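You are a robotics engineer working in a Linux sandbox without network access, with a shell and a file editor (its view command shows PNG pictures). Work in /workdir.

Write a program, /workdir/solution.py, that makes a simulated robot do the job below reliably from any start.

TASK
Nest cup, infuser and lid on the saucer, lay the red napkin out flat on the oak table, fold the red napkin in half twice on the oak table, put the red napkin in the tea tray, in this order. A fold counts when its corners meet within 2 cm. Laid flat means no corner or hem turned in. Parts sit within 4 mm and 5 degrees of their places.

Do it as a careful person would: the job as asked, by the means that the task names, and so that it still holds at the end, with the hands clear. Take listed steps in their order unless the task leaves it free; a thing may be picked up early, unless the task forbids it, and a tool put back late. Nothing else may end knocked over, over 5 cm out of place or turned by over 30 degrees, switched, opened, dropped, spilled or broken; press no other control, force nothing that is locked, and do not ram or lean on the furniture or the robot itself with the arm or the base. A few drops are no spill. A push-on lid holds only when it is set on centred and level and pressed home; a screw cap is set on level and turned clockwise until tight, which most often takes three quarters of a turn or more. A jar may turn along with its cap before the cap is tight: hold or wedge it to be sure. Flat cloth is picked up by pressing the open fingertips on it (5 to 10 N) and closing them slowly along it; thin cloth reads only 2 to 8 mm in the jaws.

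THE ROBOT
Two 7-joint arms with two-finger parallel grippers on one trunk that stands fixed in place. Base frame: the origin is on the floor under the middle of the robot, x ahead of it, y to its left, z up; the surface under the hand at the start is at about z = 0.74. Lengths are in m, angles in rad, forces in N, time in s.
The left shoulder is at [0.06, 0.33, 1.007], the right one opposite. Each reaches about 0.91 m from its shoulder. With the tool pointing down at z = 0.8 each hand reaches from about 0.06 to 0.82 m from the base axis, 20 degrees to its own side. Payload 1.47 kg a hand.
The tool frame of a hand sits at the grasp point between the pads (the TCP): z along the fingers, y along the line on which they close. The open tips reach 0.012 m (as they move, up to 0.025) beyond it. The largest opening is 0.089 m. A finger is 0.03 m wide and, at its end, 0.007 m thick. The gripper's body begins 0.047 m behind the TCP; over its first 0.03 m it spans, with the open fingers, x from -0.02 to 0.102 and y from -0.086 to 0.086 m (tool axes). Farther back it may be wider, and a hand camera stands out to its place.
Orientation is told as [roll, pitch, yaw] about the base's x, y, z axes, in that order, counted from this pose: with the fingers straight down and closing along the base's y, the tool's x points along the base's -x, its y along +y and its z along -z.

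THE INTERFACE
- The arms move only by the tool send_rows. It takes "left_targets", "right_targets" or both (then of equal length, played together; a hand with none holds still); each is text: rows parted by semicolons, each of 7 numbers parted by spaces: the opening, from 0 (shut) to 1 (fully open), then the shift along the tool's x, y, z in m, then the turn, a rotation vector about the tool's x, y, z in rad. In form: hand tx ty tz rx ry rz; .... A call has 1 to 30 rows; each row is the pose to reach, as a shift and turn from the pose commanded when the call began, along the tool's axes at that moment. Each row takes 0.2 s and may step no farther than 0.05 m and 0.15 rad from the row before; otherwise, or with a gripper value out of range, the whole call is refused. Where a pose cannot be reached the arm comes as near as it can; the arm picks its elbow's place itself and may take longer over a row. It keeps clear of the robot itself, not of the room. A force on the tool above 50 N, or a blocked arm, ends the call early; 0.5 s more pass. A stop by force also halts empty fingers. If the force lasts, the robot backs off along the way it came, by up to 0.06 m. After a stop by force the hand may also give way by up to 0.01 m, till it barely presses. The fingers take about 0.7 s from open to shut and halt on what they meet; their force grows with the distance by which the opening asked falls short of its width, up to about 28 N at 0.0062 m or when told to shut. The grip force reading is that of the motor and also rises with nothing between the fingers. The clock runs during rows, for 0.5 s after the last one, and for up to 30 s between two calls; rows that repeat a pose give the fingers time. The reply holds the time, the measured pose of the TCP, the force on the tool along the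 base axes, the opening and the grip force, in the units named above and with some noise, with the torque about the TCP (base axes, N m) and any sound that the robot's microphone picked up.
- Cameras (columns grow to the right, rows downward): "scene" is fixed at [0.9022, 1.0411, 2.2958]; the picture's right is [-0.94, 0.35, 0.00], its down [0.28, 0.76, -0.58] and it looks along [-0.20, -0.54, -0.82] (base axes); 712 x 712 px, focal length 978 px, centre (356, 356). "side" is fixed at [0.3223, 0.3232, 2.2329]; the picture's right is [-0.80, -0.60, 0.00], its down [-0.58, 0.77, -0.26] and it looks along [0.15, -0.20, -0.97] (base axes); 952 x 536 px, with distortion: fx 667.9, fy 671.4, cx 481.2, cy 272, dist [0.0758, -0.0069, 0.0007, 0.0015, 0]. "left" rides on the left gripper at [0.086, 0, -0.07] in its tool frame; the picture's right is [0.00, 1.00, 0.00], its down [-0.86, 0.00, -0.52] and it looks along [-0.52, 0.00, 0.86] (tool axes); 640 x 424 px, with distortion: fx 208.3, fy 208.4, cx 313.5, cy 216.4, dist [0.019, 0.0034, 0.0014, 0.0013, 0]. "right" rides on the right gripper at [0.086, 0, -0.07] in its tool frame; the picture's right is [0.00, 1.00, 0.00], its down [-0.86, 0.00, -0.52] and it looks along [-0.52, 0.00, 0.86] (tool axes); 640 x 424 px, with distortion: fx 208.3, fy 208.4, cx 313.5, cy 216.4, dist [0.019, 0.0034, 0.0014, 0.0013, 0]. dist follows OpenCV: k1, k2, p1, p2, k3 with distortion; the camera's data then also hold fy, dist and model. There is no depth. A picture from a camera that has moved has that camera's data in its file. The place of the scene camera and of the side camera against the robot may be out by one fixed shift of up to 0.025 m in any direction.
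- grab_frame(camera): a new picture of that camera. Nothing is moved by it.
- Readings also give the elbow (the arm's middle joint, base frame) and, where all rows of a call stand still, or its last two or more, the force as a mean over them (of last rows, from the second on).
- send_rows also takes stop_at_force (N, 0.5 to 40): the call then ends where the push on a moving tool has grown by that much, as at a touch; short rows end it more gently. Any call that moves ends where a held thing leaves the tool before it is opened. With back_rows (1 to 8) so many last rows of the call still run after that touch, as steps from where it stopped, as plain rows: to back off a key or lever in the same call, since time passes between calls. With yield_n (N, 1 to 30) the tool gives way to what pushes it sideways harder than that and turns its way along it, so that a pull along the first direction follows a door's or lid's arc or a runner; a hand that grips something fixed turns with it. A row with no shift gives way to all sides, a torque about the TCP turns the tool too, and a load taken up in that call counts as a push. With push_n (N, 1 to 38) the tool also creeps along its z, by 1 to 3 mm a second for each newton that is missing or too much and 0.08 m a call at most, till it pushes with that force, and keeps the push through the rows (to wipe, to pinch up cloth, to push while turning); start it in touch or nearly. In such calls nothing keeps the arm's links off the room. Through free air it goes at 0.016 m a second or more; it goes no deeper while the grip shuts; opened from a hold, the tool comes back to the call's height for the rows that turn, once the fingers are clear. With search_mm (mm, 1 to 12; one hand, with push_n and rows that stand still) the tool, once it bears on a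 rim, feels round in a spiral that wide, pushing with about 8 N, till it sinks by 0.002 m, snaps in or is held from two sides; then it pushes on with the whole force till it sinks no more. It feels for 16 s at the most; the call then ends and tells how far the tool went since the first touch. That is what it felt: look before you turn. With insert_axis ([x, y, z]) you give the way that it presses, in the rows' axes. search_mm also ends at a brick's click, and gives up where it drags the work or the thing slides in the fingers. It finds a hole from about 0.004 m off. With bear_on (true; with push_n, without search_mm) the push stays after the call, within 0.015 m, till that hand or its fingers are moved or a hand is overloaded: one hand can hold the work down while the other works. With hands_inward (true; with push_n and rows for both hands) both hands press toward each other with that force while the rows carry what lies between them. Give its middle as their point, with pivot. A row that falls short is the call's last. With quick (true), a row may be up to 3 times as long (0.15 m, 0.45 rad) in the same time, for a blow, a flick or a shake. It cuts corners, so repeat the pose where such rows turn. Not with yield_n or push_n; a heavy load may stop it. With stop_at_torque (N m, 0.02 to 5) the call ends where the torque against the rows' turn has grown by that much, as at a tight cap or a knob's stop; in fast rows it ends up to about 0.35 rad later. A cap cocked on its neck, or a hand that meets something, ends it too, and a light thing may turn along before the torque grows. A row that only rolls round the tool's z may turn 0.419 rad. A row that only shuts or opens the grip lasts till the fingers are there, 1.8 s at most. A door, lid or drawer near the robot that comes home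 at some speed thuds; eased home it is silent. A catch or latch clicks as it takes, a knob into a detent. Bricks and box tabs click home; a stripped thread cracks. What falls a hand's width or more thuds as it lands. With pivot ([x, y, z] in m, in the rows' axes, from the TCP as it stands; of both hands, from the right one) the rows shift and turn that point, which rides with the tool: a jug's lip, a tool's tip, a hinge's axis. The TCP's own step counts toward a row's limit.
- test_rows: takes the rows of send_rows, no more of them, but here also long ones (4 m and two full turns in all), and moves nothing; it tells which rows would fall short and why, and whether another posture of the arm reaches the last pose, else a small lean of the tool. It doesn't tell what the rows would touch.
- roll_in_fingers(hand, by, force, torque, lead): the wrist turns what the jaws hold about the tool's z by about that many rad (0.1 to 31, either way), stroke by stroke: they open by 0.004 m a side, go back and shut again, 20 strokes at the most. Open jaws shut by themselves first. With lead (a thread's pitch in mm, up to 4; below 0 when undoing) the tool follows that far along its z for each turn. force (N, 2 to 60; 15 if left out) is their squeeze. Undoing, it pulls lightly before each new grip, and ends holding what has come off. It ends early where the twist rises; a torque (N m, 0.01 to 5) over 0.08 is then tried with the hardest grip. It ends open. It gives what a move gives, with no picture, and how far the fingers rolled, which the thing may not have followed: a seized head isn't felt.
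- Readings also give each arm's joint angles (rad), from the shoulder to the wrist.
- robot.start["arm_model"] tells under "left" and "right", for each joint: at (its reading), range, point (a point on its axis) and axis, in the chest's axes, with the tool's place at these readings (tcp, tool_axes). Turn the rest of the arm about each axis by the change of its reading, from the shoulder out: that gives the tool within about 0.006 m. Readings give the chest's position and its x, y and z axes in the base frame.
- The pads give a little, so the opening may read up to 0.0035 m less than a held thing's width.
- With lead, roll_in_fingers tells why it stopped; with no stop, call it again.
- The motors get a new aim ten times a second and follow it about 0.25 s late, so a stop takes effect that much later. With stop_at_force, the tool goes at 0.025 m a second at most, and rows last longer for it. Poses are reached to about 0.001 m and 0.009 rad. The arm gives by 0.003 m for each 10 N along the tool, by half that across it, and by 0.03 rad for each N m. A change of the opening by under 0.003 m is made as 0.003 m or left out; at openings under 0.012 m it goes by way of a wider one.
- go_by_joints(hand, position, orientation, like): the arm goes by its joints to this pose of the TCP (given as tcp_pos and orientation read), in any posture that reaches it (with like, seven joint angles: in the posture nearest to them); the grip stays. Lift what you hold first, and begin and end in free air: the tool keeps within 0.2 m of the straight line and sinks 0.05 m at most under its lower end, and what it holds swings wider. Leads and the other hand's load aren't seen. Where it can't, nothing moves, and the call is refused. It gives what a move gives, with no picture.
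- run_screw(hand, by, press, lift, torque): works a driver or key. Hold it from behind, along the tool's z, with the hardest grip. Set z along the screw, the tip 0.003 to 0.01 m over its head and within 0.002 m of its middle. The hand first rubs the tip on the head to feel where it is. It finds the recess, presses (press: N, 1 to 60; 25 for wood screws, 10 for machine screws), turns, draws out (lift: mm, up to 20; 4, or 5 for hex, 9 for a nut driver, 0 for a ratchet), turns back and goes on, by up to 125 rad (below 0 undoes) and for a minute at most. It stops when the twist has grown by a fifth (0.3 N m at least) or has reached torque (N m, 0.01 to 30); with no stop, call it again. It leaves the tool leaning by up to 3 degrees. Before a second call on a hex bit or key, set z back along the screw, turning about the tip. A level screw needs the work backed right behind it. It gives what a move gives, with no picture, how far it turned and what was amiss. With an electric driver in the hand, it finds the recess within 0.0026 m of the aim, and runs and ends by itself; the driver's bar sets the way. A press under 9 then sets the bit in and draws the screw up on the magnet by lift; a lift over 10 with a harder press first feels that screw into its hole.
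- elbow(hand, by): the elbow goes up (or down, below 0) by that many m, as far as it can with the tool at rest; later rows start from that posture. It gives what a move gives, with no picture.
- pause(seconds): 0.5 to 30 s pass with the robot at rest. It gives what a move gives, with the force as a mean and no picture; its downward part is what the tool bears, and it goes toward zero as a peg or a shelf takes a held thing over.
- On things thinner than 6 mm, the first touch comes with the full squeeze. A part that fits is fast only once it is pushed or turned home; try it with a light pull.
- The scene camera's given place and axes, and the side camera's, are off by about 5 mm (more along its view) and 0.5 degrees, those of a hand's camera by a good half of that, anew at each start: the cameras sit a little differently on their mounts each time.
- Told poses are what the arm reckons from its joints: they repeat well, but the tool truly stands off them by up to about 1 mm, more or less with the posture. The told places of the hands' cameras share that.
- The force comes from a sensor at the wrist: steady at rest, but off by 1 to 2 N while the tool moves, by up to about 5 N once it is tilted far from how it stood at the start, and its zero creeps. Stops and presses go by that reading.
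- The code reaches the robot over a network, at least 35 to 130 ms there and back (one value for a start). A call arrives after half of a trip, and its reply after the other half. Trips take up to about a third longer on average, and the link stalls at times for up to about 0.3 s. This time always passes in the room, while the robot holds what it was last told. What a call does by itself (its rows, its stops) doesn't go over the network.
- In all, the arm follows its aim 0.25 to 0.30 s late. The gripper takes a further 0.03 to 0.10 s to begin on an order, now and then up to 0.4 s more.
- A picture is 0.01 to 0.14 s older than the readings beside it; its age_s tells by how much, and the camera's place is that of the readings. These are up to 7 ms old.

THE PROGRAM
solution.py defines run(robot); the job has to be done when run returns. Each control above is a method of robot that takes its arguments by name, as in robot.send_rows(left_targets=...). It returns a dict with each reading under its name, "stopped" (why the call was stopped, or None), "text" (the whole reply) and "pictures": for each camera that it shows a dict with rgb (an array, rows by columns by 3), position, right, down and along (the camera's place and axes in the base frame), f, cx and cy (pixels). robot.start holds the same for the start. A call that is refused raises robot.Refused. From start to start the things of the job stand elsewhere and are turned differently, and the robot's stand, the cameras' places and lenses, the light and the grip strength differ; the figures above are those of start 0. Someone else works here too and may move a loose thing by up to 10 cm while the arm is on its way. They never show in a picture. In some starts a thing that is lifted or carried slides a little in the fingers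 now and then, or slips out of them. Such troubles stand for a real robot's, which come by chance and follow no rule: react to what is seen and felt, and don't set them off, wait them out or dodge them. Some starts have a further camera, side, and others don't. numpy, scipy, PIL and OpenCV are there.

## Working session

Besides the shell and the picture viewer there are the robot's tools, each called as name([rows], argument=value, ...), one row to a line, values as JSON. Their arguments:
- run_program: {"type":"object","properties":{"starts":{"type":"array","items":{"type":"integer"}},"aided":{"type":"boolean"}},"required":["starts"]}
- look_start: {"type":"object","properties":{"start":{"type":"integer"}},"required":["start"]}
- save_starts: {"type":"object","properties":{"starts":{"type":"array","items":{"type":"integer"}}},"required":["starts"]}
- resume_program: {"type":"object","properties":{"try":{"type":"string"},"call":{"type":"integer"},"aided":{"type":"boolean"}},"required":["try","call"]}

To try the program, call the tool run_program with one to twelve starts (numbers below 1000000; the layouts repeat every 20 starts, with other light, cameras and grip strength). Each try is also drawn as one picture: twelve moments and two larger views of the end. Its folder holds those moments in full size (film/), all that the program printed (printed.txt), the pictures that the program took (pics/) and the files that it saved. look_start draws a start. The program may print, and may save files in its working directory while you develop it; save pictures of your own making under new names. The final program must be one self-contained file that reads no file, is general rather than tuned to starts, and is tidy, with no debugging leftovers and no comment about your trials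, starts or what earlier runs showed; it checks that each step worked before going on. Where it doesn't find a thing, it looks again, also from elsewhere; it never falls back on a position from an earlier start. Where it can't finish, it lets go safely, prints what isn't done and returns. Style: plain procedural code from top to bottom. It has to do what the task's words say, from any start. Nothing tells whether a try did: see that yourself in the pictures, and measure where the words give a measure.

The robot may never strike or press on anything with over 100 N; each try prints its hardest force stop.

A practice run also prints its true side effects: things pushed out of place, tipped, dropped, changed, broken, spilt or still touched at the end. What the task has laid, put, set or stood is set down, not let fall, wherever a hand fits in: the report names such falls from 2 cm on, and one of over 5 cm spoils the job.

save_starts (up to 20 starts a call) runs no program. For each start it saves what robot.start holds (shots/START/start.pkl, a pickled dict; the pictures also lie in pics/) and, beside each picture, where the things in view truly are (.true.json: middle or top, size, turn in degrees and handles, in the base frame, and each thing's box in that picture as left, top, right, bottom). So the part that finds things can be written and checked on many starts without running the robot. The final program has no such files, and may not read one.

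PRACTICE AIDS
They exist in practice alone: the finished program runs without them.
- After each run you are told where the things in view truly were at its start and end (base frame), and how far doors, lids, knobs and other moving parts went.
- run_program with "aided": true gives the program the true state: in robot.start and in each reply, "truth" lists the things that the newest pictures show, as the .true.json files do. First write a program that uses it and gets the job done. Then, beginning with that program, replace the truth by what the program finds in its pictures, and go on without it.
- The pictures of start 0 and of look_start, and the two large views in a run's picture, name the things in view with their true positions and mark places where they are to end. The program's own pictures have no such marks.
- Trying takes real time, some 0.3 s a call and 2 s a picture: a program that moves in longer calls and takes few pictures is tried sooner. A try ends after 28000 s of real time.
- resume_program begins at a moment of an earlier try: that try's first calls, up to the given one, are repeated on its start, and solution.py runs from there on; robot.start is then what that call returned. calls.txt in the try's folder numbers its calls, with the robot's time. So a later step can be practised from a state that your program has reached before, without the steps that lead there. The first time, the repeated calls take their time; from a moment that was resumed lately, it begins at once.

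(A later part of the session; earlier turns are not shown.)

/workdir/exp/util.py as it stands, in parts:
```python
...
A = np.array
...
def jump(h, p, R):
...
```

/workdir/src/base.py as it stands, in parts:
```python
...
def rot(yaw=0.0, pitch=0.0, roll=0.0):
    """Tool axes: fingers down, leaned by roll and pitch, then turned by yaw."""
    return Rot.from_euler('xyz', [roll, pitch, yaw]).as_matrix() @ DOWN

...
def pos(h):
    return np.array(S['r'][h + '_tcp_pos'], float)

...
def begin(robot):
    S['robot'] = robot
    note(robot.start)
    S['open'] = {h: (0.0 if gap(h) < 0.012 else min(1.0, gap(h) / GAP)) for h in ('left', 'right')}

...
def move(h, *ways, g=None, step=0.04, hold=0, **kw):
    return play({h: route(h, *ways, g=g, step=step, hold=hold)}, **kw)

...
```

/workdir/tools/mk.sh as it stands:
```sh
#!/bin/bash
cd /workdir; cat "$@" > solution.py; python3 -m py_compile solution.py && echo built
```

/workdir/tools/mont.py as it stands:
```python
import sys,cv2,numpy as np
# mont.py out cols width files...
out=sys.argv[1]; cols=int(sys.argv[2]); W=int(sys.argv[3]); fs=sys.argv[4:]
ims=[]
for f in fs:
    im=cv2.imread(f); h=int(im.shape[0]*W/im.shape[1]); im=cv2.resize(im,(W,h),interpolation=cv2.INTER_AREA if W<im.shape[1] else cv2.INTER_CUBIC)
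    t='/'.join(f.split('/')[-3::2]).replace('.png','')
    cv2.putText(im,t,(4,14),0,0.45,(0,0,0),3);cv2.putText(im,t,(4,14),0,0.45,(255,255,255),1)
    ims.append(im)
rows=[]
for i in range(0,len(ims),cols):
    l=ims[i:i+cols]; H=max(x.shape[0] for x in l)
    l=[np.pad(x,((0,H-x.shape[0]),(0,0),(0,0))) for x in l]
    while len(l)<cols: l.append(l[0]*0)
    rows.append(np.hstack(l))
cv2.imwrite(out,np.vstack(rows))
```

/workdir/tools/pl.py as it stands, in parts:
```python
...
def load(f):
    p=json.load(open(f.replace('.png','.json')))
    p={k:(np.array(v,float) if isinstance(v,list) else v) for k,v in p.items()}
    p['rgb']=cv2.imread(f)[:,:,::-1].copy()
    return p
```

View /workdir/view/m.png

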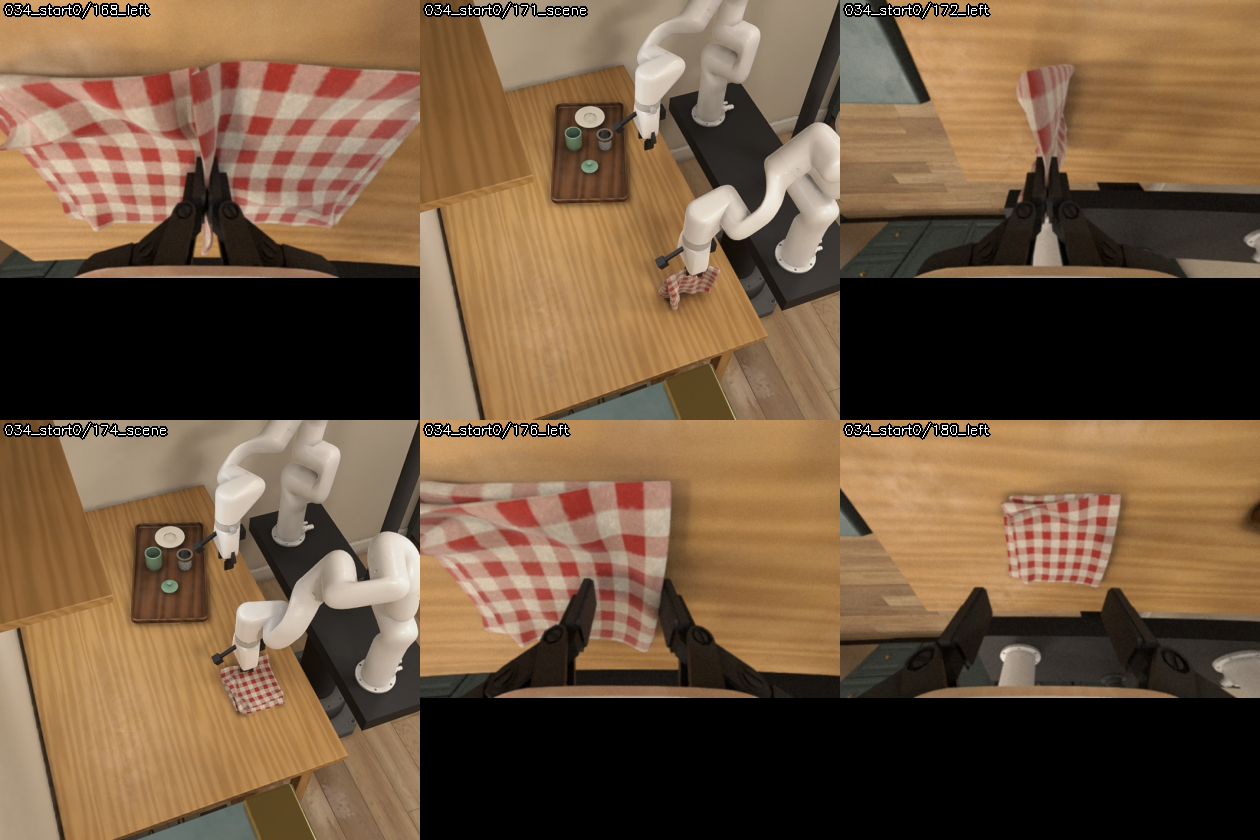

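```bash
cd /workdir && python3 tools/mont.py view/m.png 2 640 runs/023_start0/pics/135_left.png runs/023_start0/pics/144_left.png runs/023_start0/pics/150_left.png runs/023_start0/pics/153_left.png; cat runs/015_start0/solution.py | sed -n '/^def run/,$p'; sed -n '/^def run/,$p' runs/013_start0/solution.py;  sed -n '/^def run/,$p' runs/022_start0/solution.py
```

```text
def run(robot):
    begin(robot)
    C = A([[0.697,0.462,0.741],[0.71,0.137,0.741],[0.393,0.121,0.741],[0.385,0.437,0.741]])
    xl = C[3] + 0.021 * ud(-0.785); xr = C[2] + 0.021 * ud(0.785)
    Rl = rot(2.356); Rr = rot(-2.356)
    jump('left', A([xl[0], xl[1], 0.86]), Rl)
    jump('right', A([xr[0], xr[1], 0.86]), Rr)
    pinchN({'left': (xl, Rl, [0, 0, 0]), 'right': (xr, Rr, [0, 0, 0])})
    nap()
    both([pos('left') + [0, 0, 0.008], pos('left') + [-0.08, 0, 0.004]], [pos('right') + [0, 0, 0.008], pos('right') + [-0.088, 0, 0.004]], step=0.015)
    nap()
    open_slow(('left', 'right'))
    both([pos('left') + [0, 0, 0.07]], [pos('right') + [0.0, 0, 0.07]])
    jump('right', A([0.40, -0.12, 0.95]), rot(np.pi))
    look(0.50, 0.28, 0.98)
def run(robot):
    begin(robot)
    h = 'right'
    xy = A([0.331, 0.153]) + 0.02 * A([1, 1]) / 2 ** .5
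    R = lean(-2.356, 0.785, 0.6)
    jump(h, A([0.31, 0.05, 0.88]), R)
    pinch2(h, xy, R)
    move(h, pos(h) + [0, 0, 0.03], step=0.01)
    st('up', h); print(rel(nap(h), h))
    Rr1 = lean(-1.57, 1.4, 0.5); Rr2 = lean(-0.785, 0.9, 0.3)
    both([pos('left') + [-0.02, 0.01, 0.15], (A([0.58, 0.33, 1.13]), rot(3.1)), (A([0.30, 0.44, 1.13]), rot(3.93))], 
         [pos('right') + [0.02, 0, 0.15], (A([0.42, 0.11, 1.12]), Rr1), (A([0.30, 0.16, 1.12]), Rr2)], step=0.025, hold=4)
    st('up', 'left'); st('up', 'right'); nap(); print(S['r']['text'])
    Pr = A([0.68, 0.16, 0.745]) - tip_off(Rr2)
    both([A([0.34, 0.44, 1.07]), A([0.60, 0.44, 0.81]), A([0.68, 0.44, 0.77])], [A([0.34, 0.16, 1.06]), A([0.595, 0.16, 0.81]), Pr], step=0.025)
    st('laid', 'right'); st('laid', 'left'); nap(); shot('right'); shot('left')
    play({h: [(pos(h), axes(h), a) for a in (0.1, 0.2, 0.3, 0.4, 0.5)] for h in ('left', 'right')})
    nap(); shot('right'); shot('left')
    both([pos('left') + [0.01, 0.01, 0.07]], [pos('right') + [0.0, 0, 0.07]])
    jump('right', A([0.45, -0.15, 1.0]), rot(np.pi))
    jump('left', A([0.58, 0.30, 1.02]), rot(np.pi))
    grip('left', 1.0)
    nap('left')
def run(robot):
    begin(robot)
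    C = corners(nap('left'))
    g = 0.4; ins = 0.021
    xl = C[3] + ins * ud(-0.785); xr = C[2] + ins * ud(0.785)
    Rl = rot(2.356); Rr = rot(-2.356)
    jump('left', A([xl[0], xl[1], 0.84]), Rl)
    jump('right', A([xr[0], xr[1], 0.84]), Rr)
    pinchN({'left': (xl, Rl, [0, 0, 0]), 'right': (xr, Rr, [0, 0, 0])}, g=g)
    C = corners(nap('left'))
    print('w', np.linalg.norm(tip('left') - tip('right')))
    yl, yr = 0.42, 0.138
    def go(ps, **kw): tips([[x, yl, z] for x, z in ps], [[x, yr, z] for x, z in ps], Rl, Rr, **kw)
    go([(0.31, 0.80), (0.31, 0.95), (0.30, 1.085)], step=0.025, hold=4)
    st('up', 'left'); st('up', 'right'); nap('scene')
    go([(0.33, 1.06), (0.52, 0.92)], step=0.025)
    st('half', 'left'); st('half', 'right'); nap('scene'); shot('right')
    C = corners(nap('left'))
    tl = C[0] + 0.021 * ud(-0.785); tr = C[1] + 0.021 * ud(0.785)
    tl[2] = tr[2] = 0.747
    a, b = tip('left'), tip('right')
    tips([a + [-0.06, 0, -0.04], tl + [0.03, 0, 0.04], tl], [b + [-0.06, 0, -0.04], tr + [0.03, 0, 0.04], tr], Rl, Rr, step=0.02)
    st('end', 'left'); st('end', 'right'); nap('left'); shot('right')
    open_slow(('left', 'right'), 0.6); nap('left'); shot('right')
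    both([pos('left') + [0, 0, 0.07]], [pos('right') + [0.0, 0, 0.07]])
    jump('right', A([0.40, -0.12, 0.95]), rot(np.pi))
    look(0.46, 0.28, 0.93)
```

View /workdir/view/m.png

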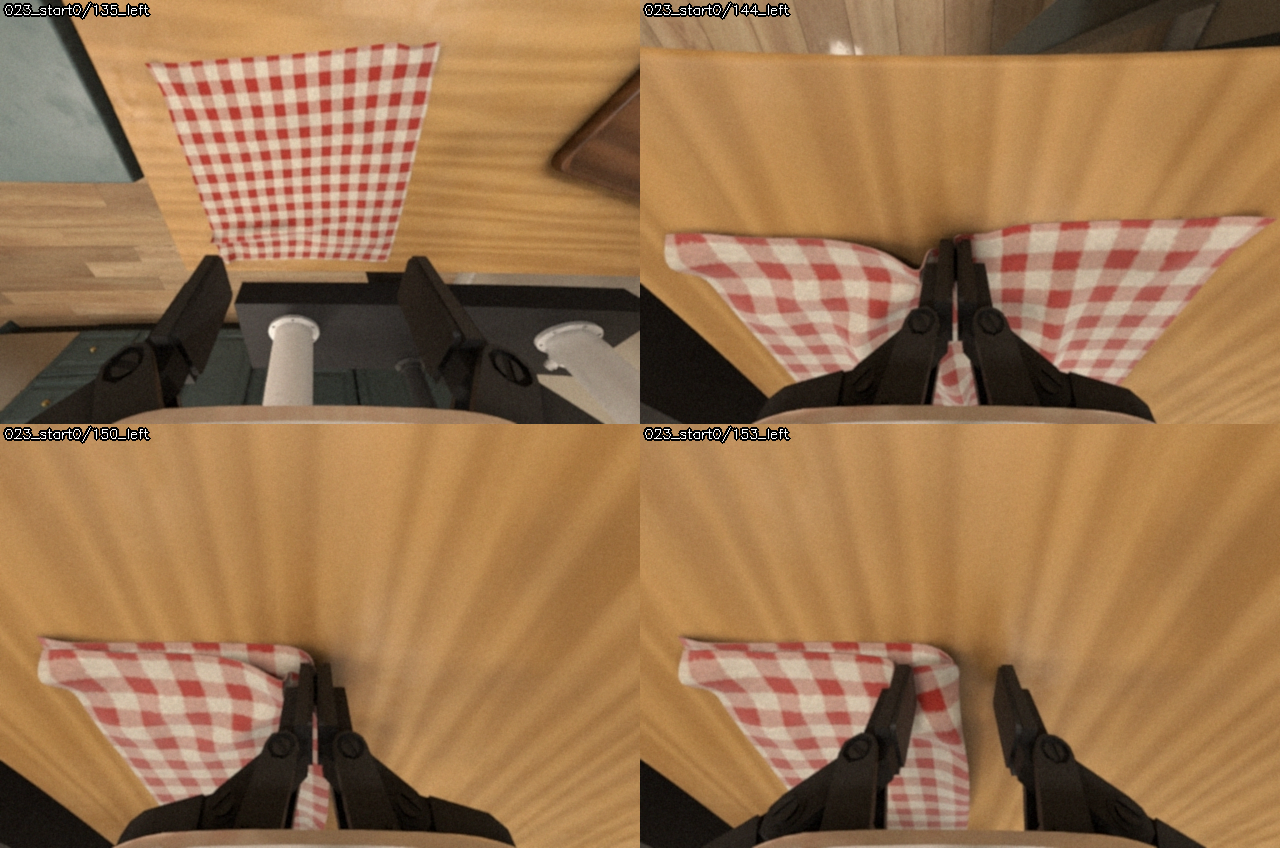

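```bash
cd /workdir && python3 - <<'EOF'
import pickle,numpy as np,json,os
np.set_printoptions(precision=3,suppress=True,linewidth=200)
for n in range(20):
    s=pickle.load(open(f'shots/{n}/start.pkl','rb'))
    print(n,np.array(s['left_tcp_pos']),np.array(s['left_orientation']),np.array(s['right_tcp_pos']),np.array(s['right_orientation']),list(s['pictures'].keys())[-1], s['pictures']['scene']['position'], s['pictures']['scene']['rgb'].shape[:2], round(s['pictures']['scene']['f']), s['pictures']['left']['rgb'].shape[:2], round(s['pictures']['left']['f']),round(s['pictures']['right']['f']), s['chest position'])
EOF
```

```text
0 [0.613 0.231 0.985] [0. 0. 0.] [ 0.385 -0.257  1.06 ] [ 0.    -0.002  0.   ] side [0.902 1.041 2.296] (712, 712) 978 (424, 640) 208 208 [-0.0, -0.0001, 1.0069]
1 [0.454 0.089 1.036] [0.    0.    0.001] [ 0.425 -0.323  1.006] [0.    0.    0.001] side [0.729 0.666 1.599] (712, 712) 735 (424, 640) 208 208 [0.0001, -0.0001, 1.007]
2 [0.389 0.043 1.05 ] [0.    0.    0.001] [ 0.374 -0.271  1.095] [ 0.007 -0.002  0.   ] side [ 0.756 -0.594  1.721] (712, 712) 583 (424, 640) 208 208 [0.0, -0.0, 1.0069]
3 [0.381 0.263 1.09 ] [ 0.    -0.002  0.003] [ 0.449 -0.113  1.02 ] [0. 0. 0.] side [0.758 0.788 1.506] (712, 712) 738 (424, 640) 208 208 [0.0001, 0.0, 1.007]
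4 [0.436 0.155 0.996] [0. 0. 0.] [ 0.423 -0.187  1.084] [0. 0. 0.] side [ 0.687 -0.512  1.686] (712, 712) 600 (424, 640) 208 208 [0.0, -0.0001, 1.0069]
5 [0.387 0.061 1.081] [0. 0. 0.] [ 0.46  -0.379  1.066] [0. 0. 0.] side [0.674 0.553 1.664] (712, 712) 687 (424, 640) 208 208 [-0.0, 0.0001, 1.007]
6 [0.411 0.213 1.094] [0. 0. 0.] [ 0.373 -0.579  1.09 ] [0. 0. 0.] side [0.831 0.621 1.665] (712, 712) 639 (424, 640) 208 208 [0.0001, -0.0001, 1.0068]
7 [0.481 0.233 1.002] [-0.002 -0.002  0.002] [ 0.373 -0.58   1.066] [0. 0. 0.] side [0.752 0.523 1.704] (712, 712) 605 (424, 640) 208 208 [-0.0001, -0.0001, 1.0071]
8 [0.395 0.24  1.063] [ 0.    -0.002  0.   ] [ 0.45  -0.109  1.017] [ 0.     0.    -0.001] side [0.964 0.66  1.425] (712, 712) 793 (424, 640) 208 208 [-0.0001, 0.0001, 1.0071]
9 [0.449 0.111 1.004] [0.    0.    0.002] [ 0.39  -0.25   1.071] [ 0.    -0.002  0.002] side [0.734 0.527 1.707] (712, 712) 708 (424, 640) 208 208 [0.0001, 0.0001, 1.0069]
10 [0.448 0.116 1.008] [0. 0. 0.] [ 0.565 -0.34   1.03 ] [0.    0.002 0.002] side [0.781 0.495 1.698] (712, 712) 776 (424, 640) 208 208 [0.0001, 0.0002, 1.0069]
11 [0.381 0.093 1.062] [ 0.    -0.002  0.   ] [ 0.449 -0.332  1.044] [0. 0. 0.] side [0.719 0.495 1.688] (712, 712) 743 (424, 640) 208 208 [-0.0001, 0.0001, 1.0069]
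12 [0.457 0.076 1.045] [0. 0. 0.] [ 0.471 -0.368  1.068] [0.002 0.    0.   ] side [0.771 0.634 1.493] (712, 712) 700 (424, 640) 208 208 [0.0, -0.0, 1.007]
13 [0.427 0.178 1.002] [0.    0.002 0.002] [ 0.413 -0.208  1.041] [-0.002 -0.002  0.   ] side [ 0.793 -0.577  1.704] (712, 712) 584 (424, 640) 208 208 [-0.0001, -0.0001, 1.007]
14 [0.427 0.177 1.008] [ 0.    -0.002  0.   ] [ 0.41  -0.214  1.055] [ 0.    -0.002  0.   ] side [ 0.818 -0.479  1.731] (712, 712) 764 (424, 640) 208 208 [-0.0001, 0.0, 1.0068]
15 [0.387 0.061 1.068] [-0.002  0.     0.   ] [ 0.373 -0.274  1.088] [0.    0.    0.002] side [0.708 0.625 1.628] (712, 712) 700 (424, 640) 208 208 [-0.0002, -0.0, 1.0069]
16 [0.385 0.257 1.08 ] [0. 0. 0.] [ 0.438 -0.15   1.039] [0.    0.    0.002] side [ 0.733 -0.565  1.531] (712, 712) 645 (424, 640) 208 208 [-0.0, -0.0, 1.0073]
17 [0.433 0.163 1.07 ] [0.    0.    0.002] [ 0.404 -0.227  1.095] [ 0.    -0.004 -0.002] side [0.852 0.423 1.689] (712, 712) 719 (424, 640) 208 208 [-0.0001, -0.0, 1.0069]
18 [0.444 0.132 1.016] [0.    0.    0.002] [ 0.417 -0.2    1.048] [0. 0. 0.] side [0.918 0.688 1.584] (712, 712) 711 (424, 640) 208 208 [-0.0, -0.0001, 1.0072]
19 [0.379 0.099 1.088] [-0.002 -0.002  0.   ] [ 0.42  -0.193  1.081] [0. 0. 0.] side [ 0.428 -0.652  1.678] (712, 712) 679 (424, 640) 208 208 [0.0, -0.0, 1.0069]
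```

View /workdir/view/lay.png

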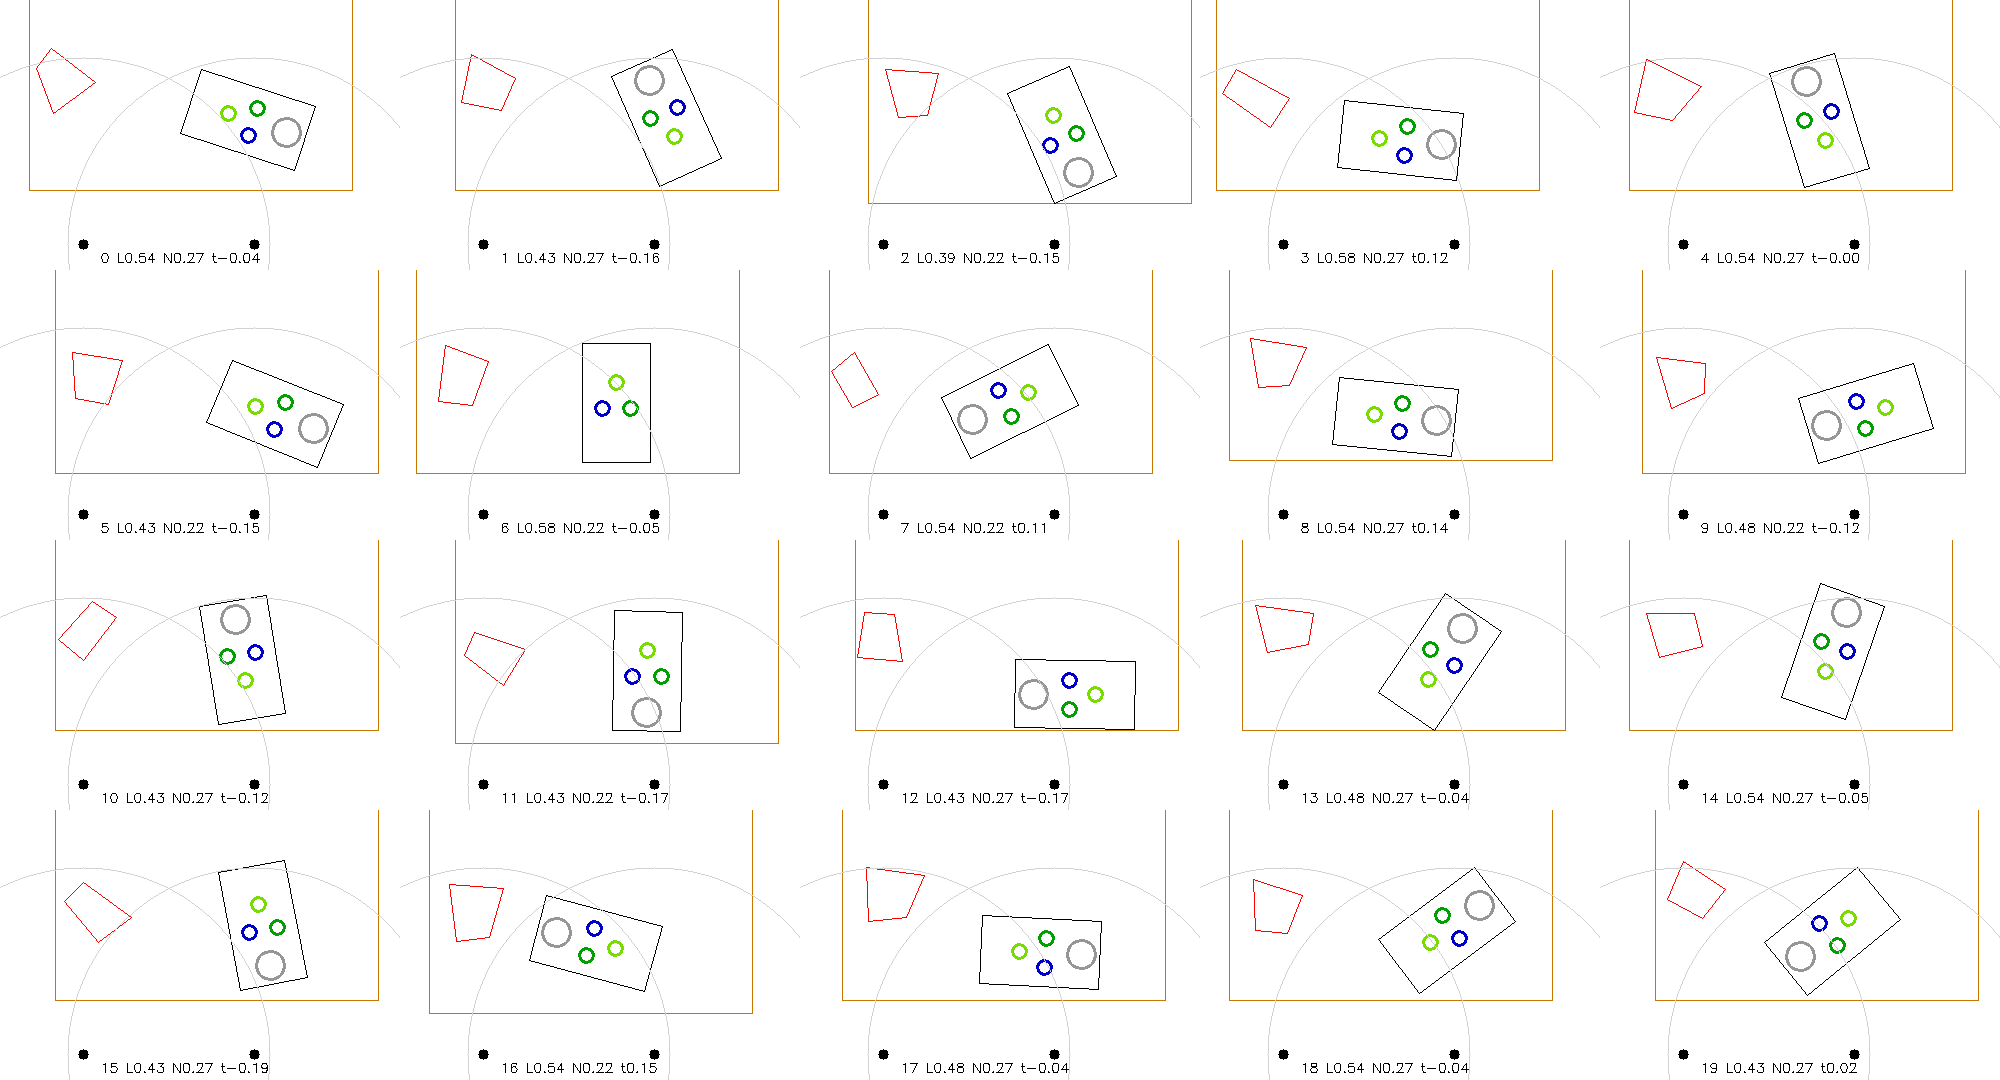

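```bash
cd /workdir && cat > exp/d1.py <<'EOF'
import json
def run(robot):
    begin(robot)
    if pos('right')[1] < -0.4: move('right', A([0.42, -0.35, 1.08]))
    jump('left', A([0.60, 0.32, 1.08]), rot(np.pi))
    jump('right', A([0.58, -0.25, 1.10]), rot(np.pi))
    rl = robot.grab_frame(camera='left'); rr = robot.grab_frame(camera='right'); rs = robot.grab_frame(camera='scene')
    T = {t['name']: t for r in (rs, rr) for t in r['truth'] if 'centre' in t}
    json.dump(rs['truth'] + rr['truth'] + rl['truth'], open('truth.json', 'w'))
    for nm, z in (('green cup', 0.88), ('steel infuser', 0.87), ('green lid', 0.87), ('saucer', 0.87)):
        c = T[nm]['centre']
        jump('right', A([c[0] - 0.02, c[1], z]), rot(np.pi))
        r = robot.grab_frame(camera='right')
        print(nm, [(t['name'], t['centre']) for t in r['truth'] if 'centre' in t])
EOF
tools/mk.sh src/base.py exp/util.py exp/d1.py
```

```text
built
```

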